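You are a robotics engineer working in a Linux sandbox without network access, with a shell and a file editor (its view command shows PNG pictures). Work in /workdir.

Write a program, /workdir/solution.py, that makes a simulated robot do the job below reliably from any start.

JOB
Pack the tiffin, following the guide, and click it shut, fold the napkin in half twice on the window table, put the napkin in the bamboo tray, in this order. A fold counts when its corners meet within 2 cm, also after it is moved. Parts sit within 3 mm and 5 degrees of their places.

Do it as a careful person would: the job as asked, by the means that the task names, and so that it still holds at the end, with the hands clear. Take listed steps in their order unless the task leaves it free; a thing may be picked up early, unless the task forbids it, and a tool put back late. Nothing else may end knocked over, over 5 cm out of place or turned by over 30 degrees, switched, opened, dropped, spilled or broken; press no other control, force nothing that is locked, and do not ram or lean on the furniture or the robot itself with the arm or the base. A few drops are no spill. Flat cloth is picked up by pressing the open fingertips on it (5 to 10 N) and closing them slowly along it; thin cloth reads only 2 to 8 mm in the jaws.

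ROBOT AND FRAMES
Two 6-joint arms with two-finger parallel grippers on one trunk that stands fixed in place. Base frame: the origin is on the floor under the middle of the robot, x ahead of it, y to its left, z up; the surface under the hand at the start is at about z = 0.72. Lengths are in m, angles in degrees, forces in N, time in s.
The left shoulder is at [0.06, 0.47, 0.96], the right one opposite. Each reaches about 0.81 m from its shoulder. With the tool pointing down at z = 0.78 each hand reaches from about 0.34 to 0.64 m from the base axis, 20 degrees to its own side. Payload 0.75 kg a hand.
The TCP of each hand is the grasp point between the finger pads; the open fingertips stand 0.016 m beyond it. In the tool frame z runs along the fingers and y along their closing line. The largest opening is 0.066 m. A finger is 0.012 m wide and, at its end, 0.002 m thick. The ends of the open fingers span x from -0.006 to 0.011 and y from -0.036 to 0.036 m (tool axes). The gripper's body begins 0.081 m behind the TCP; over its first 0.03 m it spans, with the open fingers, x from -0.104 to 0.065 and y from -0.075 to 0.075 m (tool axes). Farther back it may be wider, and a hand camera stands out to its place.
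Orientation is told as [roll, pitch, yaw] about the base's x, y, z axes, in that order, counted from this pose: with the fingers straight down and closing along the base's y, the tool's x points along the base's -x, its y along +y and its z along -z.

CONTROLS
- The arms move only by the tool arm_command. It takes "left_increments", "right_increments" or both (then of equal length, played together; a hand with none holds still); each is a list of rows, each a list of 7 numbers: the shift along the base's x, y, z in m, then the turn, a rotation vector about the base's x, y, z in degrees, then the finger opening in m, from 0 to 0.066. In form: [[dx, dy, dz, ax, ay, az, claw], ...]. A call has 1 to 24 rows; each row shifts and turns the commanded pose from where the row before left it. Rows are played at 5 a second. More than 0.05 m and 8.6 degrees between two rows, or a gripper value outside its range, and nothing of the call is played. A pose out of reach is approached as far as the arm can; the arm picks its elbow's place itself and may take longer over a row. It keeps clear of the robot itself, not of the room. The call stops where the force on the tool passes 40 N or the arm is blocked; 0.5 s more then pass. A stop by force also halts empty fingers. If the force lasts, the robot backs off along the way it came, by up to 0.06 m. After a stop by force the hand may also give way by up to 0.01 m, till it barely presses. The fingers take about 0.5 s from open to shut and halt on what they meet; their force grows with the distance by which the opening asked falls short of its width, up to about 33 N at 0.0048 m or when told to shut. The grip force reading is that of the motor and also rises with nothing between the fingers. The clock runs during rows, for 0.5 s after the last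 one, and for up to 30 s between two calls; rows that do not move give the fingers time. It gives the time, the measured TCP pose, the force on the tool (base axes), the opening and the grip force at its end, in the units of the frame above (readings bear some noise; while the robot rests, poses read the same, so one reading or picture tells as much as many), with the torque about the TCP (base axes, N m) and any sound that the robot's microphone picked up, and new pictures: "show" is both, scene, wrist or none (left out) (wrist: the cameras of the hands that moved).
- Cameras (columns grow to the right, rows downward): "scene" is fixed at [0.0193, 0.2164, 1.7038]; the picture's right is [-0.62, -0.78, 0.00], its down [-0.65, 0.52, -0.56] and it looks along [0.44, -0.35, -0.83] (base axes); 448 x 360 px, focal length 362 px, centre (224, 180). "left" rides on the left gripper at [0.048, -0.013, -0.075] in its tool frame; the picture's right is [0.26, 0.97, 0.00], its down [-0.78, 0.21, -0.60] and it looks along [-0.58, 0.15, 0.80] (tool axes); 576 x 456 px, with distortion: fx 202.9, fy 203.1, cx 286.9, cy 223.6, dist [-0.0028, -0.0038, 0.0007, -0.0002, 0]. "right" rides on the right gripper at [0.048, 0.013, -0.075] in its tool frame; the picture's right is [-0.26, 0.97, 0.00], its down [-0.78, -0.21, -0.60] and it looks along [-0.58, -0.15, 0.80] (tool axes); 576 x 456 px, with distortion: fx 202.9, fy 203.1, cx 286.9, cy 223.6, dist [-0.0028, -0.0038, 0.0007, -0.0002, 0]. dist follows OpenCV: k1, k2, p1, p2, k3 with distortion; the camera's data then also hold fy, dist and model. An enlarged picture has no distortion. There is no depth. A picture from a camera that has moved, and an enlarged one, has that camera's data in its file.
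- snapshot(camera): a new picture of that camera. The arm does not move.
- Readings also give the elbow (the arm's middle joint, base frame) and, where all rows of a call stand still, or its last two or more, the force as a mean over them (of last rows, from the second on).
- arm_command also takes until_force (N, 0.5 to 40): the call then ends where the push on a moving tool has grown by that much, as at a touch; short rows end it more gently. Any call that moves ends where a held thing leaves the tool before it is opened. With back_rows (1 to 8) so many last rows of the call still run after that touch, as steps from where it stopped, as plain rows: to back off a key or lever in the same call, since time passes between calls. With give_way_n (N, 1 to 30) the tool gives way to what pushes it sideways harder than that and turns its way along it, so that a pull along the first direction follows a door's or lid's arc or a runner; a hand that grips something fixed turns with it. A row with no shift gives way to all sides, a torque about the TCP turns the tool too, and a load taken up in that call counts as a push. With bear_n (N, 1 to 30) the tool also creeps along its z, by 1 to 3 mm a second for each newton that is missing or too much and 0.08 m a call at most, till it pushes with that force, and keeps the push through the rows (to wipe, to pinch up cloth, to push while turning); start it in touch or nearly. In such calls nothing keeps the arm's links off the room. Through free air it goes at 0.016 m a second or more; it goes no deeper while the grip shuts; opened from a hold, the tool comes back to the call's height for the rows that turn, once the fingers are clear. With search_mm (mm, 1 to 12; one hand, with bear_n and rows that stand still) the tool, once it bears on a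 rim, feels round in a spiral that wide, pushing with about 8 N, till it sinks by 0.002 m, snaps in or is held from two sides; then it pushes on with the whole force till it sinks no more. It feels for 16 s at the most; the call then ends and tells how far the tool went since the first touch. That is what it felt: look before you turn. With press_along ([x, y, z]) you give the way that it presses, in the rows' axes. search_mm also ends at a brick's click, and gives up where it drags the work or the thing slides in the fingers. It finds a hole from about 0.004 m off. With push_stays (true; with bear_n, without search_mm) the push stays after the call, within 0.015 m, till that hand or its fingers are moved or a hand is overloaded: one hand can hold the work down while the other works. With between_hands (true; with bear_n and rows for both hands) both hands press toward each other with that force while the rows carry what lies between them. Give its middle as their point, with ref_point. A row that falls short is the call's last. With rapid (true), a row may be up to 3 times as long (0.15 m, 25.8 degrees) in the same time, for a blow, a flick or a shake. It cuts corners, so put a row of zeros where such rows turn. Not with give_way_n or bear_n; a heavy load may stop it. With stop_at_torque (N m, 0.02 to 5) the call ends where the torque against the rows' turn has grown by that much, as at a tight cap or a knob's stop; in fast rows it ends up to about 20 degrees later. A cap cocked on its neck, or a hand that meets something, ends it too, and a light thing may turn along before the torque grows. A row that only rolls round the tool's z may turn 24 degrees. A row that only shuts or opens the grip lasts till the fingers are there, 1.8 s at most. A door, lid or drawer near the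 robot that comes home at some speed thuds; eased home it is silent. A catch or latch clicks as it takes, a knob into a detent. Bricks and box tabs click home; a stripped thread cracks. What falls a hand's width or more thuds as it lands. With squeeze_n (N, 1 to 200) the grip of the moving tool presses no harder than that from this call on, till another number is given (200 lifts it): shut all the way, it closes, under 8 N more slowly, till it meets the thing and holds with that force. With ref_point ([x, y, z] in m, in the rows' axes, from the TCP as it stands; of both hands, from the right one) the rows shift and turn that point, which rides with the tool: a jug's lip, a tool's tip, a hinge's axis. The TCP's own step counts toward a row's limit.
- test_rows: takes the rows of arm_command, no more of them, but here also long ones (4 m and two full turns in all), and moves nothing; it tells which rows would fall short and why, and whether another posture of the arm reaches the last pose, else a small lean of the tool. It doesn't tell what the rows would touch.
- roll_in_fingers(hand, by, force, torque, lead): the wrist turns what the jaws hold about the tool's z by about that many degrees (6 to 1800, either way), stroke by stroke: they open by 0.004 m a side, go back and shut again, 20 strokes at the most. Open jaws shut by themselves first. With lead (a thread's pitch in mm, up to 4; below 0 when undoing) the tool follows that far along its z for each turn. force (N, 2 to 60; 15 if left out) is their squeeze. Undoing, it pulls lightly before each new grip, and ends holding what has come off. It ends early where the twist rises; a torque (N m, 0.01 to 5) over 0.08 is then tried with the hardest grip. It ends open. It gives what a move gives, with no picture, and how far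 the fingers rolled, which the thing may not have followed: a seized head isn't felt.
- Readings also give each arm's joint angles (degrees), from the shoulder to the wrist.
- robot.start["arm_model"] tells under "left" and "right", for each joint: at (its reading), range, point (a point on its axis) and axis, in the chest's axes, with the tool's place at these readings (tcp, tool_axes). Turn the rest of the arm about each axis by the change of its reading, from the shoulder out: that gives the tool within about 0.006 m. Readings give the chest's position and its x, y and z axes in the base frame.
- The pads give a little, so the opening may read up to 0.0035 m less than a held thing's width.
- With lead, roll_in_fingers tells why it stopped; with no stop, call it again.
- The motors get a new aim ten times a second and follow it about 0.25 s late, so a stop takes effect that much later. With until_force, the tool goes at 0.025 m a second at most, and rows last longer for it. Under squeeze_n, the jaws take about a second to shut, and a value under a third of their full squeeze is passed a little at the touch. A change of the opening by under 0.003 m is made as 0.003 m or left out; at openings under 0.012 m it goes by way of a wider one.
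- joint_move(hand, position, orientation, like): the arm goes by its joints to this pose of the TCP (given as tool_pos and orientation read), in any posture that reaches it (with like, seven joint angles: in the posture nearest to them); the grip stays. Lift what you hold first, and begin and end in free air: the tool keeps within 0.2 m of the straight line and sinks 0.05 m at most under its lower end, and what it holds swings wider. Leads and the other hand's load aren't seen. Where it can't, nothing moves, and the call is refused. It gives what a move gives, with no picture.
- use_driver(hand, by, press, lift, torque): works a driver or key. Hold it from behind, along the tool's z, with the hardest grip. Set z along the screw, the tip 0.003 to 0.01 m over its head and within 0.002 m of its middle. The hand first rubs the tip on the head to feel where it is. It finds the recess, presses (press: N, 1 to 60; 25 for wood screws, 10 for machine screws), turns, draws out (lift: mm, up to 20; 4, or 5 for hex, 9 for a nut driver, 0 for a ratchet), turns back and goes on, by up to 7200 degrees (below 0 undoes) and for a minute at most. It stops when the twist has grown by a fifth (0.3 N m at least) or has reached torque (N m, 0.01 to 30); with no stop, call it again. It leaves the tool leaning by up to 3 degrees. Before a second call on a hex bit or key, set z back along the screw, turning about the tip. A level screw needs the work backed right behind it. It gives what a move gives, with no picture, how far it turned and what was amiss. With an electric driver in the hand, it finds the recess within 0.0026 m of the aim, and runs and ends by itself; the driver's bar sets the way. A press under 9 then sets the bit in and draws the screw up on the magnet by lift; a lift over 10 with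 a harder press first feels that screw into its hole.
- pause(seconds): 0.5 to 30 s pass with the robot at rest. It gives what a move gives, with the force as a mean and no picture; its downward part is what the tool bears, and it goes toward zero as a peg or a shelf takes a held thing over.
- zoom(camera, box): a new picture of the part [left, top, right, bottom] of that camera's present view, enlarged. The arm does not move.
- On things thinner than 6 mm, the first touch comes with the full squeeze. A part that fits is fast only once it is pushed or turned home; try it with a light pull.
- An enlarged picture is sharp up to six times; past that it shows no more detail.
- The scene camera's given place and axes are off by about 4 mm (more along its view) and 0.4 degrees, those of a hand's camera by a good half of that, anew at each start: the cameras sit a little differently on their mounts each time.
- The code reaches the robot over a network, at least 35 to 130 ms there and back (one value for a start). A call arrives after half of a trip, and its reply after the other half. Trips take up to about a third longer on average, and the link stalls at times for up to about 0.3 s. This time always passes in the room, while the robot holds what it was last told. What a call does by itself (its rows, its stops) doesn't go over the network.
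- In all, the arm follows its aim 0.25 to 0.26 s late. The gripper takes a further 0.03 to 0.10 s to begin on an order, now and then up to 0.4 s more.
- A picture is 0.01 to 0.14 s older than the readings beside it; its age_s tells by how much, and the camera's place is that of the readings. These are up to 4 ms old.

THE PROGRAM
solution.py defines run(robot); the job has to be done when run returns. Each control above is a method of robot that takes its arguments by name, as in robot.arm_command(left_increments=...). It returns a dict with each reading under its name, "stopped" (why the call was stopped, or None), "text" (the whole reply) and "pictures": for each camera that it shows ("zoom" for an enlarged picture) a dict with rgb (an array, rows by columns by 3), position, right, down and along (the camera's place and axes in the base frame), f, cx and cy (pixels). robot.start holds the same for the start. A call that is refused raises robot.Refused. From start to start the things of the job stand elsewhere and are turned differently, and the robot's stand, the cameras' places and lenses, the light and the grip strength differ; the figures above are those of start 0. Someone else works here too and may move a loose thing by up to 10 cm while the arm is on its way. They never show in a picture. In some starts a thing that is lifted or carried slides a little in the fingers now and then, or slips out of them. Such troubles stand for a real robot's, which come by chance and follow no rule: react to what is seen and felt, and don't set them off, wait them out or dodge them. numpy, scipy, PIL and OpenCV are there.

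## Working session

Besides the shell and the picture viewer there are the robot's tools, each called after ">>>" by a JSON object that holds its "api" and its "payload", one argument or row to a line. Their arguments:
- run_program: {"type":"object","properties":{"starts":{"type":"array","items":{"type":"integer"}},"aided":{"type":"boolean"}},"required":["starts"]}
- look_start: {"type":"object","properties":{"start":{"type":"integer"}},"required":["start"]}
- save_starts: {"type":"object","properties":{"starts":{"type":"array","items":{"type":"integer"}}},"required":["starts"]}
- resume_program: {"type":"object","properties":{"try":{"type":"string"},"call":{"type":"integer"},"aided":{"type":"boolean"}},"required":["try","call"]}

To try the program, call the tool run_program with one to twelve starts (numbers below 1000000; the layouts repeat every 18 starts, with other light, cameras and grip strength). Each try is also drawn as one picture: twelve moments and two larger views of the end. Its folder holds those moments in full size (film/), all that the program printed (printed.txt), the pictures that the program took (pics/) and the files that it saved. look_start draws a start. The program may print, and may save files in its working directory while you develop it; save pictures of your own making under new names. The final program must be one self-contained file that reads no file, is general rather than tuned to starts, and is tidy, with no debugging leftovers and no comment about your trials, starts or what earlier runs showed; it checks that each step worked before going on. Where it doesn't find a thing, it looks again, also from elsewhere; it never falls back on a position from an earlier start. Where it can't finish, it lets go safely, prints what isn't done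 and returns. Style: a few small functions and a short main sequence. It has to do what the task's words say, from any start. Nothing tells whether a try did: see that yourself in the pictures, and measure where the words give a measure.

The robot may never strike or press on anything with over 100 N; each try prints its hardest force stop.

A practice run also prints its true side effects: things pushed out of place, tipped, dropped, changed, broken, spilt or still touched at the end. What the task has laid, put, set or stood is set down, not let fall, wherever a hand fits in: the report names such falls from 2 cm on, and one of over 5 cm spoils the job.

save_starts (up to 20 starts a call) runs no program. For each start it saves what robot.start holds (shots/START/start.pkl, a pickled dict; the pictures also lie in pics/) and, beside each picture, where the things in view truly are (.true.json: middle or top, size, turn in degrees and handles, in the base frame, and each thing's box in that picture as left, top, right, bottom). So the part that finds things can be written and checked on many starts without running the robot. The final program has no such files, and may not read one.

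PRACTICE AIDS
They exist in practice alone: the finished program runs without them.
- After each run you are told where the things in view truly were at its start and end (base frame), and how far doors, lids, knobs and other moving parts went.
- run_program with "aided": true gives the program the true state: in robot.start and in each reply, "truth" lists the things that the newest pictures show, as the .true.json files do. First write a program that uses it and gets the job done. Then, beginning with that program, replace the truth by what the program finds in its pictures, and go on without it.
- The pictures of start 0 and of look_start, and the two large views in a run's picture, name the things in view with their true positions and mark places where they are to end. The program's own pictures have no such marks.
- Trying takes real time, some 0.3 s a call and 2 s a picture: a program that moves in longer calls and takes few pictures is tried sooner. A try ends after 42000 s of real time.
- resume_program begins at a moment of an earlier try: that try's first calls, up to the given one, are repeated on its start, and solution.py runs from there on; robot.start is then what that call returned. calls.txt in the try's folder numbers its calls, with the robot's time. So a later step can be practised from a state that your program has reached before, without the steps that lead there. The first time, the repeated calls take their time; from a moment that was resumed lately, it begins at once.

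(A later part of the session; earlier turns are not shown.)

```bash
cd /workdir && cat src/70_napkin.py
```

```text
# ---------------------------------------------------------------- the napkin

NAPKIN, CHECKS = 0.26, 0.028                   # its side, and the period of its pattern
TABLE_EDGE = 0.22                              # from the board's middle to the table's near edge
PRESS = dict(bear_n=9, press_along=[0, 0, -1])
LIGHT_PRESS = dict(PRESS, bear_n=4)
FIRST_END, FIRST_WAY = np.array([0.372, -0.005, TABLE_Z]), np.radians(-160)      # where the first crease is laid, and from which way
SECOND_WAY = np.radians(-60)                   # the way that the second fold goes
BRUSH = ((-0.185, 0.145, 1), (-0.18, 0.13, 1), (-0.1, 0.105, 1), (-0.06, 0.085, 1), (-0.02, 0.055, 0.8), (0, 0.014, 0.6))  # way, height, lean
OVERHANG, STUB, INSET, SPAN = 0.02, 0.016, 0.014, 0.08    # the held corner: past the table, in the jaws, from its edge, from the other hand
SHORT, WIDE = 0.022, 0.003                     # how far before its mark, and how far outward, that corner is let go
MEETING, DEEPER, BESIDE, ASIDE = np.array([0.40, 0.0, 0.94]), 0.008, 0.010, 0.022
SAG, DR = 0.003, 0.0
LIFT = ((0, 0.04, 0.1), (0.05, 0.1, 0.4), (0.1, 0.16, 0.7), (0.11, 0.125, 0.7), (0.095, 0.115, 0.55))
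LOOKS = ((0.07, 0.015, 0.11, 0.3), (0.065, 0.03, 0.105, 0.15), (0.05, 0.04, 0.1, 0.15))
ARC = ((0.04, 0.09), (0.023, 0.07), (0.008, 0.04))
APART, SET_Z, BACK, LOOK_LEAN = (-0.27, 0.52), 0.007, 0.36, 0.2
OUT = ((0.008, 0.007, 0.006), (0.02, 0.016, 0.01), (0.02, 0.015, 0.012))
INTO_TRAY = ((-0.16, 0.18, 0), (-0.15, 0.127, 0), (-0.1, 0.087, 0.1), (-0.06, 0.057, 0.2), (-0.02, 0.037, 0.3), (0.025, 0.012, 0.4), (0.04, 0.009, 0.7))
Box = namedtuple("Box", "middle sides angle axes")


class Cloth:
    """Where some views show the napkin, on a plan round a point."""

    def __init__(self, views, centre, half=0.16, z=TABLE_Z + 0.002):
        self.plan = Plan(centre[:2], half, 0.001)
        votes = sum(self.vote(view, z) for view in views)
        mask = cv2.morphologyEx(np.uint8(votes > 0), cv2.MORPH_OPEN, disc(2))
        _, patches, sizes, _ = cv2.connectedComponentsWithStats(cv2.morphologyEx(mask, cv2.MORPH_CLOSE, disc(4)))
        self.mask = (patches > 0) & (sizes[patches, cv2.CC_STAT_AREA] > 1000)
        self.points = self.plan.xy[self.mask]
        rim = self.mask & (cv2.dilate(np.uint8((votes < 0) & ~self.mask), disc(1)) > 0)
        slope = np.stack(np.gradient(cv2.GaussianBlur(np.float32(self.mask), (0, 0), 3)), -1)
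        self.rim, self.outward = self.plan.xy[rim], -unit(slope[rim] + 1e-9)

    def vote(self, view, z):
        """Above 0 for cloth (red checks, and what is not as yellow as wood beside them), below 0 for none."""
        rgb, seen = self.plan.lay(view, view.rgb, z)
        red, green, blue = np.moveaxis(rgb, 2, 0)
        total = rgb.sum(2) + 20
        seen = (seen > 0.5) & (total > 0.3 * np.percentile(total, 95))
        yellow = (green - blue) / total
        checks = cv2.erode(np.uint8(seen & ((red - 2 * green + blue) / total > 0.1)), disc(2))
        if checks.sum() < 50:
            return -1.0 * seen
        near = cv2.dilate(checks, disc(26)) > 0
        pale = np.median(yellow[seen & (cv2.morphologyEx(checks, cv2.MORPH_CLOSE, disc(14)) > 0)])
        wood = np.float32(seen & (yellow > pale + 0.025))
        around = cv2.blur(yellow * wood, (61, 61)) / (cv2.blur(wood, (61, 61)) + 1e-6)
        cloth = near & (yellow < pale + np.maximum(0.025, 0.5 * (around - pale)))
        return seen * np.where(cloth | (checks > 0), 1.0, -0.9)

    def recentre(self, box):
        """A box's middle, moved so that its sides lie on the edges in sight."""
        middle = box.middle
        for axis, half in zip(box.axes, box.sides / 2):
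            facing, along = self.outward @ axis[:2], (self.rim - middle[:2]) @ axis[:2]
            shifts = [np.median(along[sign * facing > 0.9]) - sign * half for sign in (1, -1) if (sign * facing > 0.9).sum() > 25]
            middle = middle + axis * np.mean(shifts or [0])
        return middle

    def box(self, near):
        """The rectangle that fits it, with its first axis near a bearing."""
        angle = near + wrap(np.angle(((self.outward @ [1, 1j]) ** 4).sum()) / 4 - near, np.pi / 2)
        axes = turn(angle * UP).T[:2]
        along = self.points @ axes[:, :2].T
        low, high = np.percentile(along, [5, 95], axis=0)
        return Box(at((low + high) / 2 @ axes, TABLE_Z), (high - low) / 0.9, angle, axes)


def redness(view, point, ahead, steps, across):
    """How red the table looks, and whether it is seen, on a grid of steps ahead of a point and across."""
    grid = at(point, TABLE_Z + 0.001) + steps[:, None, None] * ahead + across[:, None] * np.cross(UP, ahead)
    pixels = view.project(grid)
    rgb = sample(view.rgb, pixels)
    return rgb @ [1, -2, 1] / (rgb.sum(2) + 20), sample(view.free, pixels) > 0.5


def stripes(view, point, ahead, span):
    """How far a point lies past the beginning of a red stripe, judged from the checks within a span of it."""
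    steps, across = np.arange(-span, span, 0.001), np.arange(-0.03, 0.03, 0.001)
    red, seen = redness(view, point, ahead, steps, across)
    phases = 2 * np.pi / CHECKS * np.stack(np.meshgrid(steps, across, indexing="ij"), -1)[seen]
    waves = np.linalg.lstsq(np.c_[np.sin(phases), np.cos(phases), np.ones(len(phases))], red[seen], rcond=None)[0]
    return np.arctan2(waves[2], waves[0]) * CHECKS / (2 * np.pi)


def hem(view, point, outward):
    """How far outward of a point the checks end."""
    steps, across = np.arange(-0.045, 0.045, 0.001), np.arange(-0.021, 0.021, 0.001)
    red, seen = redness(view, point, outward, steps, across)
    red, count = np.minimum(red, 0.12), seen.sum(1, keepdims=True) + 1e-6
    pattern = (np.abs(red - (red * seen).sum(1, keepdims=True) / count) * seen / count).sum(1)
    clear = count[:, 0] > 26
    last = np.cumsum(clear * np.clip(pattern - 0.018, -0.005, 0.008)).argmax()
    if not 5 < last < len(steps) - 4 or not clear[last - 2:last + 4].all():
        raise Mishap("the napkin's edge is not in sight")
    return steps[last]


def weave(view, point, way):
    """The bearing, near a guess, along which the checks run round a point."""
    steps, ways = np.arange(-0.036, 0.0361, 0.002), way + np.radians(np.arange(-20, 20.1, 0.5))
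    red, seen = redness(view, point, heading(0), steps, steps)
    places, red = np.stack(np.meshgrid(steps, steps, indexing="ij"), -1)[seen], np.minimum(red[seen], 0.12)
    strength = sum(np.abs((red - red.mean()) @ np.exp(2j * np.pi / CHECKS * places @ [np.cos(ways + a), np.sin(ways + a)])) for a in (0, np.pi / 2))
    return ways[strength.argmax()]


def find_corner(view, corner, way, end):
    """An open corner near a guess, at the far (1) or near (-1) end of the doubled napkin; and the way that this lies."""
    for _ in range(2):
        way = weave(view, corner - 0.04 * (end * heading(way) + heading(way + np.pi / 2)), way)
        outwards = end * heading(way), heading(way + np.pi / 2)
        for outward, other in (outwards, outwards[::-1]):
            corner = corner + outward * hem(view, corner - 0.026 * other, outward)
    return corner, way


def table_edge(arm):
    """A point of the table's free left edge, and its bearing: a line that two views show at the same place."""
    plan, slants, arm.opening = Plan((0.45, 0.32), (0.12, 0.08), 0.001), np.radians(np.arange(-4, 4.1, 0.5)), OPEN
    for x in (0.38, 0.43):
        scores = []
        for y, z in ((0.2, 0.93), (0.28, 0.9)):
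            arm.move(*arm.reaching(np.array([x, y, z]), hand_pose(0)))
            view = look(arm)
            layers, seen = plan.lay(view, view.layers, TABLE_Z)
            step = np.minimum(np.linalg.norm(np.gradient(layers, axis=1), axis=2), 0.1) * cv2.erode(seen, disc(2))
            i, j = np.indices(step.shape)
            scores.append([map_coordinates(step, [i, j + slant * (i - len(i) // 2)], order=1).mean(0) for slant in slants])
        score = np.min(scores, 0)
        k, j = np.unravel_index(score.argmax(), score.shape)
        DEBUG("table", plan.xy[len(i) // 2, j], slants[k], score.max() / np.median(score))
        if score.max() > 4 * np.median(score):
            return at(plan.xy[len(i) // 2, j], TABLE_Z), slants[k]
    raise Trouble("the table's edge is not to be found")


def survey(arm, guess, near=0.0):
    """The napkin's box from two views of one hand; and the first view."""
    arm.opening = OPEN
    for _ in range(3):
        views, side = [], np.sign(arm.shoulder[1])
        for yaw in (0.0, -side * np.pi / 2):
            spot = arm.shoulder + limited(at(guess - 0.03 * heading(yaw) - arm.shoulder, 0), 0.56)
            arm.move(*arm.reaching(at(spot, TABLE_Z + 0.22), hand_pose(yaw)))
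            views.append(look(arm))
        box = Cloth(views, guess, 0.33).box(near)
        DEBUG("survey", box)
        if gap(box.middle, guess) < 0.08:
            break
        guess = box.middle
    return box, views[0]


def hover(poses, box, red=None):
    """Bring the hands over their poses, and correct these by the edges and the stripes seen from there."""
    for arm, (pos, rot) in poses.items():
        arm.move(*arm.reaching(pos + rot @ TIP + 0.18 * UP, rot))
    settle({arm: arm.reaching(pos + rot @ TIP + 0.09 * UP, rot) for arm, (pos, rot) in poses.items()}, 0.01)
    better = {}
    for arm, (pos, rot) in poses.items():
        view = look(arm)
        shift = Cloth([view], arm.tip, 0.19).recentre(box) - box.middle
        DEBUG("hover", {arm: shift})
        if np.linalg.norm(shift) > 0.025:
            raise Mishap("the napkin has moved")
        if red is not None:
            shift = shift - red * stripes(view, pos + shift + rot @ TIP, red, 0.042)
        better[arm] = pos + shift, rot
    return better


def lift_off(arms, height):
    """Take the push off pressing hands and raise them straight up."""
    goals = {arm: arm.pos + height * UP for arm in arms}
    play({arm: [[*0.004 * unit(at(arm.pos - arm.shoulder, 0)) + 0.012 * UP, 0, 0, 0, arm.opening]] for arm in arms})
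    for _ in range(16):
        if low := [arm for arm in arms if arm.pos[2] < goals[arm][2] - 0.0015]:
            play({arm: [[*at(0.5 * (goals[arm] - arm.pos), max(0.003, height / 2)), 0, 0, 0, arm.opening]] for arm in low})


def rock(slopes, push):
    """Turn pressed hands about their fingertips till the lines between these have such slopes; give the slopes and heights."""
    rows = {}
    for arm, slope in slopes.items():
        spin = (slope - arm.rot[2, 1]) * np.cross(arm.rot[:, 1], UP)
        rows[arm] = [[*np.cross(arm.rot @ TIP, spin), *np.degrees(spin), arm.opening]] + [[0] * 6 + [arm.opening]] * 2
    play(rows, **push)
    return np.array([(arm.rot[2, 1], arm.tip[2]) for arm in slopes]).T


def even_out(arms, push, tilt):
    """Rock pressed hands to feel where they stand lowest, on both fingertips, and leave them so or tilted from there."""
    (up, first), (down, second) = [rock(dict.fromkeys(arms, slope), push) for slope in (0.055, -0.055)]
    level = np.clip((up + down) / 2 - (first - second) / [arm.opening + 0.004 for arm in arms], -0.04, 0.04) + tilt
    for _ in range(3):
        if np.abs(rock(dict(zip(arms, level)), push)[0] - level).max() < 0.005:
            break
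    DEBUG("level", arms, level)


def press_on(poses, push=PRESS, tilt=0.0):
    """Set the open fingertips on the cloth at these poses and, unless tilt is None, level them."""
    creep = {arm: 0.004 * unit(at(pos - arm.shoulder, 0)) for arm, (pos, _) in poses.items()}
    for height in (0.03, 0.014):
        settle({arm: (pos - creep[arm] + height * UP, rot) for arm, (pos, rot) in poses.items()}, height / 8)
    play({arm: [[*-creep[arm] / 9, 0, 0, 0, arm.opening]] * 9 for arm in poses}, **push)
    if tilt is not None:
        even_out(poses, push, tilt)


def press_astride(poses, red):
    """Press the fingertips on, evenly on both sides of a middle line where a red stripe begins."""
    for tolerance in (0.0025, 0.003, 0.004, CHECKS):
        press_on(poses)
        misses = {arm: stripes(look(arm), arm.tip, red, 0.042) for arm in poses}
        DEBUG("pressed", misses)
        poses = {arm: (pos - 0.7 * misses[arm] * red, rot) for arm, (pos, rot) in poses.items() if abs(misses[arm]) > tolerance}
        if not poses:
            return
        lift_off(poses, 0.016)


def stroke(openings):
    """Move each hand's pressed fingertips through its openings."""
    play({arm: [[0] * 6 + [width] for width in widths] for arm, widths in openings.items()}, **PRESS)
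    for arm, widths in openings.items():
        arm.opening = widths[-1]


def pinch_layer(arms, thickness=0.004):
    """With the fingertips pressed on, pinch up a single layer; give the hands that got none."""
    stroke({arm: [*np.arange(arm.opening - 0.004, 0.0105, -0.004), 0, 0, 0] for arm in arms})
    for _ in range(3):
        if halted := [arm for arm in arms if arm.width > thickness]:
            DEBUG("shut", arms, [])
            stroke({arm: (0.026, 0.026, 0, 0, 0) for arm in halted})
    DEBUG("shut", arms, [])
    return [arm for arm in arms if arm.width < 0.0008]


def carry(holds, ahead, places, step=0.02):
    """Take what the hands hold through places: each a point for its middle, a turn and a backward lean. Give the last poses.

    holds gives each hand's fingertips and orientation for the middle at the origin and no turn. The hands
    lean, also for their reach, about the held crease, which lies across the bearing `ahead`.
    """
    ways = {arm: [] for arm in holds}
    for point, spin, lean in places:
        for arm, (tip, rot) in holds.items():
            tip, toward = point + turn(spin * UP) @ tip, ahead + spin
            rot = leaning(-lean, toward) @ turn(spin * UP) @ rot
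            ways[arm].append(arm.reaching(tip, rot, toward + np.pi * (heading(toward) @ (tip - arm.shoulder) < 0) if len(holds) > 1 else None))
    sweep(ways, step)
    return {arm: way[-1] for arm, way in ways.items()}


def drape(poses, ahead, end, toward, lean):
    """Lift pinched cloth till it hangs, turn its side `ahead` toward a bearing, brush it along and lay it flat up to `end`."""
    start, spin = at(np.mean([arm.tip for arm in poses], 0), TABLE_Z), wrap(toward - ahead)
    holds = {arm: (at(arm.tip - start + 0.002 * unit(at(arm.tip - start, 0)), 0), rot) for arm, (_, rot) in poses.items()}
    (begin, *_), *slope = [(end + way * heading(toward) + height * UP, spin, lean * share) for way, height, share in BRUSH]
    settle(carry(holds, ahead, [(start + 0.03 * UP, 0, 0)]), 0.003)
    DEBUG("lifted", holds)
    carry(holds, ahead, [(at(start + (begin - start) * k, begin[2]), spin * k, lean * k) for k in (0, 0.25, 0.5, 0.75, 1, 1, 1)])
    DEBUG("hang", toward)
    settle(carry(holds, ahead, slope, 0.012), 0.004)
    DEBUG("down", toward)
    let_go(poses, toward)
    DEBUG("left", toward)


def let_go(arms, toward):
    """Open the fingers a little, and tip the ridge over forward on the way up."""
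    for arm in arms:
        arm.opening = 0.02
    play({arm: [[0] * 6 + [w] for w in (0.012, 0.02)] for arm in arms})
    sweep({arm: [arm.reaching(arm.tip + way * heading(toward) + rise * away(arm.rot), arm.rot) for way, rise in ((0.02, 0.02), (0.025, 0.08))]
           for arm in arms}, 0.01)


def slide_napkin(arm, pose, shift, spin=0.0):
    """Press the open fingertips on the napkin, and draw and turn it on the table."""
    arm.opening, (pos, rot) = OPEN, pose
    arm.move(pos + 0.07 * UP, rot)
    press_on({arm: pose}, LIGHT_PRESS if spin else PRESS)
    DEBUG("see", "on")
    for _ in range(4):
        rest, twist = at(pos + shift - arm.pos, 0), spin - turn_between(rot, arm.rot)[2]
        count = round(max(np.linalg.norm(rest) / 0.008, abs(twist) / 0.07))
        if count:
            play({arm: [[*rest / count, 0, 0, np.degrees(twist) / count, OPEN]] * count}, **LIGHT_PRESS)
    lift_off([arm], 0.016)
    arm.move(arm.pos + 0.06 * UP)


def line_ends(left, right, box):
    """The hands' poses at both ends of the middle line that runs across the table; None if these are out of easy reach."""
    poses = {}
    for arm, yaw in ((left, box.angle - np.pi / 2), (right, box.angle + np.pi / 2)):
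        poses[arm] = pos, rot = arm.reaching(box.middle - heading(yaw) * (box.sides[1] / 2 - 0.03), hand_pose(yaw, 0.21, yaw), yaw)
        if pos[0] < 0.29 or rot[2, 2] > -0.85 or any(arm.posture(pos + rise * UP, rot, 0.08) is None for rise in (0, 0.1)):
            return None
    return poses


def first_fold(left, right, box, red):
    """Pinch both ends of the middle line, let the halves hang together, and draw them toward the robot."""
    poses, left.opening, right.opening = line_ends(left, right, box), 0.04, 0.04
    aims = hover(poses, box, red)
    for _ in range(3):
        press_astride(aims, red)
        aims = {arm: aims[arm] for arm in pinch_layer(aims)}
        if not aims:
            DEBUG("pinched", red)
            return drape(poses, box.angle + np.pi, FIRST_END, FIRST_WAY, 0.25)
        lift_off(aims, 0.016)
        for arm in aims:
            arm.grip(0.04)
    raise Mishap("the napkin is not in the fingers")


def beside(corner, way, ahead, inward):
    """A point of the doubled napkin: ahead of an open corner along the way that it lies, and inward from its open edge."""
    return at(corner + ahead * heading(way) - inward * heading(way + np.pi / 2), TABLE_Z)


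def overhang(arm, box, near, length):
    """Slide the napkin till its left end stands out past the table's edge; give its open corner and its way."""
    edge, slant = table_edge(arm)
    out, way = heading(slant + np.pi / 2), slant - np.radians(87)
    goal = edge + (max(near + 0.15, 0.41) - edge[0]) * heading(slant) + length * out
    corner, lies = box.middle - box.sides / 2 @ box.axes, wrap(box.angle + np.pi / 2)
    for slack in (-0.002, 0.005, 0.007):
        spot = beside(corner, lies, 0.045, 0.055)
        shift = beside(goal, way, 0.045, 0.055) - spot
        slide_napkin(arm, tip_pose(spot, hand_pose(lies + np.pi)), shift + slack * np.sign(shift @ out) * out, way - lies)
        arm.move(*tip_pose(goal + 0.075 * UP, hand_pose(slant)))
        corner, lies = find_corner(look(arm), goal, way, -1)
        DEBUG("slid", corner - goal)
        if -0.003 < (corner - goal) @ out < 0.008:
            return corner, way
    raise Mishap("the napkin does not slide to the table's edge")


def pinch_faces(arm, spot, way):
    """Take all layers that overhang the table by their faces, with the fingertips at spot, and stand the hand up over the table."""
    def pose(ahead, height, lean=1.3):
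        return tip_pose(spot + ahead * heading(way) + height * UP, hand_pose(way + np.pi / 2, lean, way))

    arm.opening = 0.06
    arm.move(*pose(-0.06, 0.07))
    arm.move(*pose(-0.05, 0), within=0.002)
    arm.move(*pose(0, 0.001), step=0.008, within=0.0015)
    arm.grip(0.012, 6, squeeze_n=200)
    arm.grip(0.0)
    arm.grip(0.0)
    DEBUG("face", arm)
    if arm.width < 0.0005:
        raise Mishap("the napkin's corner is not in the fingers")
    sweep({arm: [pose(0.022 * share, 0.005, 1.3 - share) for share in (0, 0.5, 1)]}, 0.01)


def draw_back(left, right, corner, way, goal):
    """Press on the far end and draw the napkin back on to the table, the held corner following."""
    right.opening = 0.04
    pos, rot = right.reaching(beside(corner, way, 0.23, 0.075), hand_pose(way + np.radians(150)))
    right.move(*right.reaching(pos + 0.12 * UP, rot))
    press_on({right: (pos, rot)}, LIGHT_PRESS)
    ends = {right: (beside(goal, SECOND_WAY, 0.23, 0.075), hand_pose(np.pi / 2, 0.1, np.pi / 2)),
            left: (beside(goal, SECOND_WAY, STUB + 0.006, INSET), hand_pose(SECOND_WAY + np.pi / 2, 0.25, SECOND_WAY))}
    starts = {arm: (arm.tip, arm.rot) for arm in ends}
    for share in (0.25, 0.5, 0.75, 1, 1):
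        rows = {}
        for arm, (tip, rot) in starts.items():
            pos, rot = tip_pose(tip + share * (ends[arm][0] - tip), turn(share * turn_between(rot, ends[arm][1])) @ rot)
            rows[arm] = [[*at(pos - arm.pos, 0) / 6, *np.degrees(turn_between(arm.rot, rot)) / 6, arm.opening]] * 6
        play(rows, **LIGHT_PRESS)
    lift_off([right], 0.016)
    lift_off([left], 0.006)
    right.move(*right.reaching(right.tip + 0.07 * UP, right.rot))


def pinch_edge(arm, rot, edge, inward, depth=0.025):
    """Stand an edge up in the jaws: one fingertip holds the cloth this deep inside while the other scoops; tell whether it is held."""
    arm.opening = 0.034
    press_on({arm: tip_pose(edge + (depth - arm.opening / 2) * inward, rot)}, tilt=0.025 * rot[:, 1] @ inward)
    widths = [*np.arange(0.03, 0.0105, -0.004), 0, 0]
    play({arm: [[*0.0025 * inward, 0, 0, 0, width] for width in widths] + [[0] * 7] * 2}, **PRESS)
    arm.opening = 0.0
    lift_off([arm], 0.01)
    DEBUG("raised", arm)
    return arm.width > 0.0005


def pinch_hem(arm, rot, spot, way):
    """Pinch the hem near this point, found by sight."""
    ahead = heading(way)
    for depth in (0.025, 0.029, 0.037):
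        arm.opening = OPEN
        arm.move(*arm.reaching(spot + 0.035 * ahead + 0.06 * UP, rot))
        shift = hem(look(arm), beside(spot, way, 0, -0.014), -ahead)
        DEBUG("end", shift)
        if pinch_edge(arm, rot, spot - shift * ahead, ahead, depth):
            return
        arm.move(arm.pos + 0.03 * UP)
    raise Mishap("the napkin's hem is not in the fingers")


def hem_poses(left, right, tip, way, lean):
    """Both hands' poses on the taut hem, the left fingertips at tip: leant apart, and backward as far as the reach allows."""
    rots = [leaning(-lean, way) @ hand_pose(way + np.pi / 2, side, way + np.pi / 2) for side in APART]
    return {left: left.reaching(tip, rots[0], way),
            right: right.reaching(tip - (SPAN + 0.01) * heading(way + np.pi / 2) + min(0.003, max(-SAG, 0.003 - 0.2 * (tip[2] - 0.735))) * UP, rots[1], way + np.pi)}


def lay_over(left, right, way):
    """Lift the held hem, which draws the far end nearer, and lay it on that end; give that corner and the way."""
    def through(*places):
        sweep({arm: [hem_poses(left, right, at(point, TABLE_Z + height), way, lean)[arm] for point, height, lean in places]
               for arm in (left, right)}, 0.015)

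    start, back = left.tip, heading(way + np.pi - DR)
    through(*[(start + length * back, height, lean) for length, height, lean in LIFT])
    DEBUG("hung", left)
    far = beside(start, way, 0.025, -INSET)
    for length, outward, height, lean in LOOKS:
        through((beside(start + length * back, way, 0, -outward), height, lean))
        with suppress(Mishap):
            far, way = find_corner(look(left), far, way, 1)
            break
    else:
        raise Mishap("the napkin's far corner is not in sight")
    DEBUG("far", far, way)
    spot = beside(far, way, -SHORT, INSET - WIDE)
    through(*[(spot - length * heading(way), height, BACK) for length, height in ARC])
    settle(hem_poses(left, right, spot + SET_Z * UP, way, BACK), 0.002)
    DEBUG("set", left, way)
    return far, way


def slip_out(arms, way):
    """Open a little and withdraw forward, so that the standing hem falls that way."""
    for opening, ahead, rise in OUT:
        for arm in arms:
            arm.opening = opening
        sweep({arm: [arm.reaching(arm.tip + ahead * heading(way) + rise * UP, arm.rot, way)] for arm in arms}, 0.005)


def smooth(arm, spot, way):
    """Hold the cloth down with one fingertip while the other strokes the standing hem flat."""
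    arm.opening = 0.012
    press_on({arm: arm.reaching(spot, hand_pose(way + np.pi / 2, 0.06, way), way)}, LIGHT_PRESS, tilt=None)
    widths = np.arange(0.018, 0.061, 0.006)
    play({arm: [[*0.003 * heading(way), 0, 0, 0, width] for width in widths]}, **LIGHT_PRESS)
    arm.opening = widths[-1]
    lift_off([arm], 0.016)


def second_fold(left, right, box, near):
    """Take the doubled napkin's left end in both hands and lay it on the other end."""
    corner, way = overhang(left, box, near, OVERHANG)
    pinch_faces(left, beside(corner, way, STUB, INSET), way)
    draw_back(left, right, corner, way, beside(np.array([max(near + 0.02, 0.29), 0.125, 0]), SECOND_WAY, 0, -NAPKIN / 2))
    way, corner = SECOND_WAY, beside(left.tip, SECOND_WAY, -STUB - 0.006, -INSET)
    DEBUG("back", corner, way)
    rots = [hand_pose(way + np.pi / 2, side, way + np.pi / 2) for side in APART]
    left.move(*tip_pose(at(left.tip, TABLE_Z + 0.01), rots[0]), step=0.01)
    pinch_hem(right, rots[1], beside(corner, way, 0, INSET + SPAN), way)
    far, way = lay_over(left, right, way)
    slip_out((left, right), way)
    DEBUG("up", left, way)
    right.move(*right.reaching(right.tip + 0.06 * UP + 0.08 * heading(way - 0.5), right.rot))
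    smooth(left, beside(far, way, -0.048, 0.018), way)
    left.opening = OPEN
    left.move(*left.reaching(far + 0.075 * UP, hand_pose(way + np.pi / 2)))
    DEBUG("folded", far, way, find_corner(look(left), far, way, 1)[0])
    return beside(far, way, -NAPKIN / 4, NAPKIN / 4), way + np.pi


def hand_over(left, right):
    """Lift the napkin by the held corner and pass it to the right hand, which takes all four hems beside that corner."""
    start, rot = left.tip, hand_pose(-np.pi / 2, 0.75, -np.pi / 2)
    sweep({left: [left.reaching(start + step, left.rot) for step in ([0, -0.01, 0.04], [-0.02, -0.05, 0.12], [-0.02, -0.08, 0.21])]}, 0.015)
    left.move(*tip_pose(MEETING, rot), step=0.02, within=0.004)
    inward, _, down = left.rot.T
    tip, rot = left.tip + BESIDE * down - 0.013 * inward, left.rot @ turn([0, np.pi / 2, 0])
    right.opening = 0.046
    right.move(*tip_pose(tip - 0.08 * inward, rot), within=0.003)
    DEBUG("see", "before", right)
    right.move(*tip_pose(tip, rot), step=0.01, within=0.0015)
    right.grip(0.0, 4, squeeze_n=200)
    DEBUG("passed", right)
    if right.width < 0.0005:
        raise Mishap("the napkin is not in the right hand")
    left.grip(0.014, 2)
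    left.move(left.pos - 0.06 * down, step=0.01)
    park(left)


def put_napkin(bench, tray):
    """Draw the hanging napkin over the tray's right rim, lay it flat inside and let go."""
    arm = bench.arm

    def pose(along, height, lean):
        return tip_pose(at(tray.pos + along * heading(way) + ASIDE * heading(way + np.pi / 2), TRAY_FLOOR + height), hand_pose(way - np.pi / 2, -lean, way))

    way = np.pi / 2
    arm.move(*pose(0, 0.19, 0), step=0.02)
    DEBUG("entry", tray, look(arm))
    way = wrap(tray.yaw, np.pi / 2) + np.pi / 2
    sweep({arm: [pose(*place) for place in INTO_TRAY]}, 0.012)
    settle({arm: pose(*INTO_TRAY[-1])}, 0.003)
    DEBUG("laid", way)
    slip_out([arm], way)
    arm.move(arm.pos + 0.1 * UP)
    DEBUG("stowed", way)


def folds(box):
    """How often the napkin is folded, by its size; None if it lies in no such shape."""
    for count, sides in enumerate(((1, 1), (0.5, 1), (0.5, 0.5))):
        if np.abs(box.sides - NAPKIN * np.array(sides)).max() < 0.03:
            return count


def fold_napkin(left, right, near):
    """Fold the napkin twice, going by how it is seen to lie; give its box."""
    box, view = survey(left, np.array([near + 0.2, 0.1, TABLE_Z]))
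    for _ in range(8):
        guess, angle = box.middle, box.angle
        if folds(box) is None:
            raise Trouble("the napkin is crumpled")
        if folds(box) == 2:
            return box
        try:
            if folds(box) == 1:
                guess, angle = second_fold(left, right, box, near)
            elif line_ends(left, right, box):
                first_fold(left, right, box, box.axes[0] * np.sign(CHECKS / 4 - abs(stripes(view, box.middle, box.axes[0], 0.1))))
                guess, angle = FIRST_END - 0.06 * heading(FIRST_WAY), FIRST_WAY
            else:
                guess = np.array([max(0.39, near + 0.16), 0.08, TABLE_Z])
                shift = guess - box.middle
                slide_napkin(left, left.reaching(box.middle + 0.07 * unit(shift), hand_pose(wrap(bearing(shift), np.pi))), shift)
        except Mishap as mishap:
            DEBUG("mishap", mishap)
            retire(right)
            retire(left)
        park(right)
        box, view = survey(left, guess, angle)
    raise Trouble("the napkin does not let itself be folded")


def stow_napkin(left, bench, box, near):
    """Take the folded napkin by its four corners at the table's edge, and lay it in the tray."""
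    tray = bench.all("tray")[0]
    corner, way = overhang(left, box, near, OVERHANG + DEEPER)
    pinch_faces(left, beside(corner, way, STUB + DEEPER, 0.036), way)
    hand_over(left, bench.arm)
    put_napkin(bench, tray)
```

```bash
cd /workdir && cat src/10_head.py src/20_arm.py src/55_survey.py src/90_main.py
```

```text
"""Pack the tiffin, fold the napkin twice and lay it in the bamboo tray."""
import re
from collections import namedtuple
from contextlib import suppress
from itertools import product

import cv2
import numpy as np
from scipy.ndimage import map_coordinates
from scipy.optimize import least_squares
from scipy.spatial import cKDTree
from scipy.spatial.transform import Rotation

TABLE_Z, BOARD_Z, TRAY_FLOOR = 0.720, 0.729, 0.733
BOARD_HALF = np.array([0.165, 0.300])
OPEN = 0.066
TIP = np.array([0.004, 0.0, 0.016])            # the fingertips' middle, in tool axes
UP = np.array([0.0, 0.0, 1.0])
DOWN_POSE = np.diag([-1.0, 1.0, -1.0])


class Trouble(Exception):
    """A step that cannot be finished."""


class Mishap(Trouble):
    """Something went wrong, and the step may be tried again."""


# ---------------------------------------------------------------- geometry

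def turn(vector):
    return Rotation.from_rotvec(vector).as_matrix()


def turn_between(a, b):
    """The rotation vector, in base axes, that takes orientation a to b."""
    return Rotation.from_matrix(b @ a.T).as_rotvec()


def heading(angle):
    return np.array([np.cos(angle), np.sin(angle), 0.0])


def bearing(vector):
    return np.arctan2(vector[1], vector[0])


def wrap(angle, period=2 * np.pi):
    return (angle + period / 2) % period - period / 2


def unit(v):
    return v / np.linalg.norm(v, axis=-1, keepdims=True)


def limited(vector, most):
    return vector * most / max(most, np.linalg.norm(vector))


def at(point, z):
    return np.array([point[0], point[1], z])


def gap(a, b):
    """The distance between two points on the plan."""
    return float(np.hypot(a[0] - b[0], a[1] - b[1]))


def leaning(lean, toward):
    """The turn that swings a hand's fingertips by an angle toward a bearing."""
    return turn(lean * np.cross(heading(toward), UP))


def hand_pose(yaw, lean=0.0, toward=0.0):
    """Fingers down, turned by yaw, and then leant."""
    return leaning(lean, toward) @ turn(yaw * UP) @ DOWN_POSE


def tip_pose(tip, rot):
    """The pose of the TCP that puts the fingertips at tip."""
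    return tip - rot @ TIP, rot

# ---------------------------------------------------------------- arms

class Arm:
    """One arm. Poses are true ones: the readings corrected by the calibrated joint offsets."""
    JOINTS = [0, 1, 3, 4, 5, 6]
    FRICTION = np.radians([0.27, 0.60, 0.42, 0.12, 0.18, 0.22])   # command lead that starts a joint

    def __init__(self, robot, side):
        self.robot, self.side = robot, side
        model, chest = robot.start["arm_model"][side], np.array(robot.start["chest position"])
        self.zero = np.radians(model["at"])[self.JOINTS]
        self.limits = np.radians(model["range"])[self.JOINTS]
        self.points = np.array(model["point"])[self.JOINTS] + chest
        self.axes = unit(np.array(model["axis"])[self.JOINTS])
        self.tcp = np.array(model["tcp"]) + chest
        self.tool = Rotation.from_matrix(np.transpose(model["tool_axes"])).as_matrix()
        self.shoulder = self.points[1]
        self.offsets, self.mount, self.lead = np.zeros(6), np.zeros(6), np.zeros(6)
        self.opening = OPEN
        self.read(robot.start)

    def forward(self, q):
        """Tool position, orientation and Jacobian at joint angles q."""
        rot, shift, axes, points = np.eye(3), np.zeros(3), [], []
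        for axis, point, step in zip(self.axes, self.points, turn(self.axes * (q - self.zero)[:, None])):
            axes.append(rot @ axis)
            points.append(rot @ point + shift)
            shift, rot = rot @ (point - step @ point) + shift, rot @ step
        pos = rot @ self.tcp + shift
        return pos, rot @ self.tool, np.hstack([np.cross(axes, pos - points), axes]).T

    def inverse(self, pos, rot, q):
        for _ in range(30):
            p, r, jac = self.forward(q)
            error = np.r_[pos - p, turn_between(r, rot)]
            if np.abs(error).max() < 2e-5:
                return q
            step = np.linalg.solve(jac.T @ jac + 1e-5 * np.eye(6), jac.T @ error)
            q = q + step / max(1.0, np.abs(step).max() / 0.4)
        return None

    def read(self, reply):
        self.reply = reply
        rot = Rotation.from_euler("xyz", reply[f"{self.side}_orientation"], degrees=True).as_matrix()
        q = np.radians(reply[f"{self.side}_joint angles"])[self.JOINTS]
        pos, model_rot, jac = self.forward(q)
        error = np.r_[reply[f"{self.side}_tool_pos"] - pos, turn_between(model_rot, rot @ DOWN_POSE)]
        weight = np.array([1, 1, 1, 0.1, 0.1, 0.1])
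        self.q = q + np.linalg.lstsq(np.vstack([jac * weight[:, None], 0.1 * np.eye(6)]),
                                     np.r_[error * weight, np.zeros(6)], rcond=None)[0]
        self.width, self.squeeze = reply[f"{self.side}_width"], reply[f"{self.side}_grip_force"]
        self.force = np.array(reply[f"{self.side}_ft_force"])

    @property
    def pos(self):
        return self.forward(self.q + self.offsets)[0]

    @property
    def rot(self):
        return self.forward(self.q + self.offsets)[1]

    @property
    def tip(self):
        """The middle between the fingertips."""
        return self.pos + self.rot @ TIP

    def trace(self, poses, q=None):
        """Joint readings along a list of poses, or None if the arm cannot follow them."""
        path = [(self.q if q is None else q) + self.offsets]
        for pos, rot in poses:
            path.append(self.inverse(pos, rot, path[-1]))
            if path[-1] is None or (np.abs(path[-1] - self.offsets - self.limits.T) < 0.005).any():
                return None
        return np.array(path[1:]) - self.offsets

    def line(self, pos, rot, step=0.03):
        """Poses on the straight way from here to a pose; the wrist rolls the way that its range allows."""
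        p, r = self.pos, self.rot
        goal = self.posture(pos, rot)
        roll = 0.0 if goal is None else (goal - self.q - self.offsets)[5] * (self.axes[5] @ self.tool[:, 2])
        spin = turn_between(r @ turn(roll * UP), rot)
        angle = np.linalg.norm(spin + roll * r[:, 2]) if abs(roll) < 0.3 else np.linalg.norm(spin) + abs(roll)
        count = int(max(np.linalg.norm(pos - p) / step, angle / np.radians(7))) + 1
        return [(p + (pos - p) * k, turn(spin * k) @ r @ turn(roll * k * UP)) for k in np.arange(1, count + 1) / count]

    def posture(self, pos, rot, margin=0.03):
        """The joint angles, elbow up and wrist bent, that reach a pose with this much to spare; or None."""
        q = np.array([0.0, 0.3, 1.5, 0.0, 1.2, 0.0])
        q[0] = self.axes[0, 2] * bearing(pos - 0.2 * rot[:, 2] - self.shoulder)
        _, near, jac = self.forward(q)
        q[5] = turn_between(near, rot) @ jac[3:, 5]
        q = self.inverse(pos, rot, q)
        if q is None:
            return None
        q[5] = wrap(q[5])
        inside = (np.abs(q - self.offsets - self.limits.mean(1)) < np.ptp(self.limits, axis=1) / 2 - margin).all()
        return q if inside and q[4] > 0.15 else None

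    def reaching(self, tip, rot, toward=None):
        """The pose with the fingertips at tip, leant from rot toward a bearing no more than the reach asks."""
        toward = bearing(tip - self.shoulder) if toward is None else toward
        for lean in np.arange(0, 1.0, 0.04):
            pose = tip_pose(tip, leaning(lean, toward) @ rot)
            q = self.posture(*pose, margin=0.1)
            if q is not None and q[2] > 0.7:
                return pose
        return tip_pose(tip, rot)

    def rows(self, path):
        """Increments along a joint path, each joint led by its friction; and the last aim."""
        last, rows = self.q, []
        pos, rot, _ = self.forward(last + self.lead)
        for q in path:
            self.lead = np.clip(self.lead + 8 * (q - last), -self.FRICTION, self.FRICTION)
            p, r, _ = self.forward(q + self.lead)
            shift, spin = limited(p - pos, 0.049), limited(turn_between(rot, r), 0.148)
            rows.append([*shift, *np.degrees(spin), self.opening])
            last, pos, rot = q, pos + shift, turn(spin) @ rot
        return rows, last + self.lead

    def follow(self, poses, **options):
        return follow({self: poses}, **options)

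    def move(self, pos, rot=None, step=0.03, within=None, **options):
        """Go straight to a pose; with `within`, correct until the TCP is that near."""
        rot = self.rot if rot is None else rot
        self.follow(self.line(pos, rot, step), **options)
        for _ in range(6 if within else 0):
            if np.linalg.norm(self.pos - pos) < within:
                break
            self.follow(self.line(pos, rot, step))
        return self.reply

    def grip(self, opening, rows=1, **options):
        """Take the fingers to an opening in so many rows."""
        start, self.opening = min(self.width, OPEN), opening
        return play({self: [[0] * 6 + [w] for w in np.linspace(start, opening, rows + 1)[1:]]}, **options)


def play(rows, **options):
    """Play the rows of one arm, or of both at once; "short" tells after which row an arm fell short."""
    arms = list(rows)
    for first in range(0, len(rows[arms[0]]), 24):
        increments = {f"{arm.side}_increments": rows[arm][first:first + 24] for arm in arms}
        reply = arms[0].robot.arm_command(**increments, **options)
        short = re.search(r"out of reach.*?row (\d+)", reply["text"])
        reply["short"] = short and first + int(short[1])
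        if reply["stopped"] or short:
            break
    for arm in arms:
        arm.read(reply)
    return reply


def follow(poses, **options):
    """Take one arm, or both in step, through closely spaced poses."""
    plans = {}
    for arm, way in poses.items():
        path = arm.trace(way)
        if path is None:
            raise Mishap(f"the {arm.side} arm cannot reach {np.round(way[-1][0], 3)}")
        plans[arm] = arm.rows(path)
    reply = play({arm: rows for arm, (rows, _) in plans.items()}, **options)
    for arm, (_, aim) in plans.items():
        arm.lead = np.clip(aim - arm.q, -1.3 * arm.FRICTION, 1.3 * arm.FRICTION) * (not reply["stopped"] and not reply["short"])
    if reply["stopped"]:
        raise Mishap(reply["stopped"])
    if reply["short"] and len(poses) > 1 and any(np.linalg.norm(arm.pos - way[reply["short"] - 1][0]) > 0.015 for arm, way in poses.items()):
        raise Mishap("the hands cannot keep in step")
    if reply["short"] and reply["short"] < len(way):
        return follow({arm: way[reply["short"]:] for arm, way in poses.items()}, **options)
    return reply


def sweep(ways, step=0.02):
    """Take one arm, or both in step, through poses that may lie far apart."""
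    last, poses = [(arm.pos, arm.rot) for arm in ways], {arm: [] for arm in ways}
    for goals in zip(*ways.values()):
        legs = [(pos, rot, goal[0] - pos, turn_between(rot, goal[1])) for (pos, rot), goal in zip(last, goals)]
        count = 1 + int(max(max(np.linalg.norm(shift) / step, np.linalg.norm(spin) / 0.11) for *_, shift, spin in legs))
        for arm, (pos, rot, shift, spin) in zip(ways, legs):
            poses[arm] += [(pos + shift * k, turn(spin * k) @ rot) for k in np.arange(1, count + 1) / count]
        last = goals
    return follow(poses)


def settle(goals, within=0.002):
    """Bring one hand, or both, to rest at poses."""
    for _ in range(5):
        sweep({arm: [goal] for arm, goal in goals.items()})
        if all(np.linalg.norm(arm.pos - pos) < within for arm, (pos, _) in goals.items()):
            break

# Per view: its place from the board's middle, its height, the hand's turn and lean in degrees, the opening.
BOARD_VIEWS = [(0.02, 0.17, 0.98, 0, -15, 0.066), (0.02, -0.12, 0.98, 0, -15, 0.04), (-0.03, -0.12, 0.93, -70, 0, 0.066),
               (-0.03, -0.02, 0.93, -100, 0, 0.04), (-0.05, 0.05, 0.93, 80, 0, 0.066), (0.02, 0.2, 0.92, 20, 0, 0.04)]
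MORE_VIEWS = [(0.08, 0.3, 0.94, 30, 10, 0.066), (0.0, 0.3, 0.94, -40, 0, 0.066), (0.1, 0.05, 0.94, 0, 0, 0.066),
              (-0.08, 0.05, 0.94, 0, 0, 0.066), (0.03, -0.25, 0.94, -20, 0, 0.066)]


def survey_board(arm, board, places=BOARD_VIEWS):
    views = []
    for x, y, z, yaw, lean, arm.opening in places:
        rot = hand_pose(*np.radians([yaw, lean, yaw]))
        arm.move(*arm.reaching(at(board[:2] + [x, y], z) + rot @ TIP, rot))
        views.append(look(arm))
    return views


def take_stock(arm):
    """Find the board, calibrate the arm on it, and find all things there; give also the views."""
    board = find_board(View(arm.robot.snapshot(camera="scene")["pictures"]["scene"]))
    views = survey_board(arm, board)
    bench = Bench(arm, calibrate(views, board)[0])
    for places in ([], MORE_VIEWS):
        more, bench.things = survey_board(arm, bench.board, places), []
        for kind, shape in SHAPES.items():
            bench.things += bench.search(kind, views + more, bench.board[:2] + [0.02, 0.05], (0.29, 0.45), bench.things)[:shape.count]
        missing = [kind for kind, shape in SHAPES.items() if len(bench.all(kind)) < shape.count]
        if not missing:
            return bench, views
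    raise Trouble(f"not all is to be found: {', '.join(missing)}")


def park(arm):
    """Take a hand up and out of the other's way."""
    side, arm.opening = np.sign(arm.shoulder[1]), OPEN
    if arm.tip[2] < 0.92:
        arm.move(*arm.reaching(at(arm.tip, 0.93), arm.rot))
    arm.move(*arm.reaching(np.array([0.31, 0.33 * side, 0.95]), hand_pose(0.5 * side)))


def retire(arm):
    """Let go of anything still held just over the table, and park."""
    try:
        if arm.opening < 0.005 and 0.0005 < arm.width:
            arm.robot.arm_command(**{f"{arm.side}_increments": [[0, 0, -0.02, 0, 0, 0, 0]] * 16}, until_force=12)
            arm.read(arm.robot.pause(seconds=0.5))
            arm.grip(min(arm.width + 0.015, OPEN), 3)
            lift_off([arm], 0.016)
        park(arm)
    except (Trouble, arm.robot.Refused) as trouble:
        print(f"The {arm.side} hand is not parked ({trouble})")


# Per view: its place, the hand's turn and lean in degrees, the opening.
TABLE_VIEWS = {"right": [(0.36, 0.0, 0.9, -90, 0, 0.066), (0.36, 0.04, 0.92, 40, 0, 0.066)],
               "left": [(0.36, 0.02, 0.96, -90, 0, 0.066), (0.45, 0.06, 0.9, -120, 0, 0.04), (0.33, -0.06, 0.92, -50, 15, 0.066),
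                        (0.33, 0.08, 0.95, 0, 0, 0.04), (0.38, 0.12, 0.86, 70, 0, 0.066)]}


def calibrate_both(left, bench, views):
    """Calibrate the arms together, on the board and on the napkin's checks."""
    for arm in (bench.arm, left):
        views = views + survey_board(arm, np.zeros(3), TABLE_VIEWS[arm.side])
        park(arm)
    bench.board = calibrate(views, bench.board)[0]


# ---------------------------------------------------------------- the job

def run(robot):
    left, right = Arm(robot, "left"), Arm(robot, "right")
    undone = ["pack the tiffin", "fold the napkin twice", "put the napkin in the tray"]
    try:
        park(left)
        bench, views = take_stock(right)
        pack_tiffin(bench)
        undone.pop(0)
        calibrate_both(left, bench, views)
        near = bench.board[0] - TABLE_EDGE
        box = fold_napkin(left, right, near)
        undone.pop(0)
        stow_napkin(left, bench, box, near)
        undone.pop(0)
    except (Trouble, robot.Refused) as trouble:
        print(f"Not done: {'; '.join(undone)} ({trouble})")
    for arm in (left, right):
        retire(arm)
```

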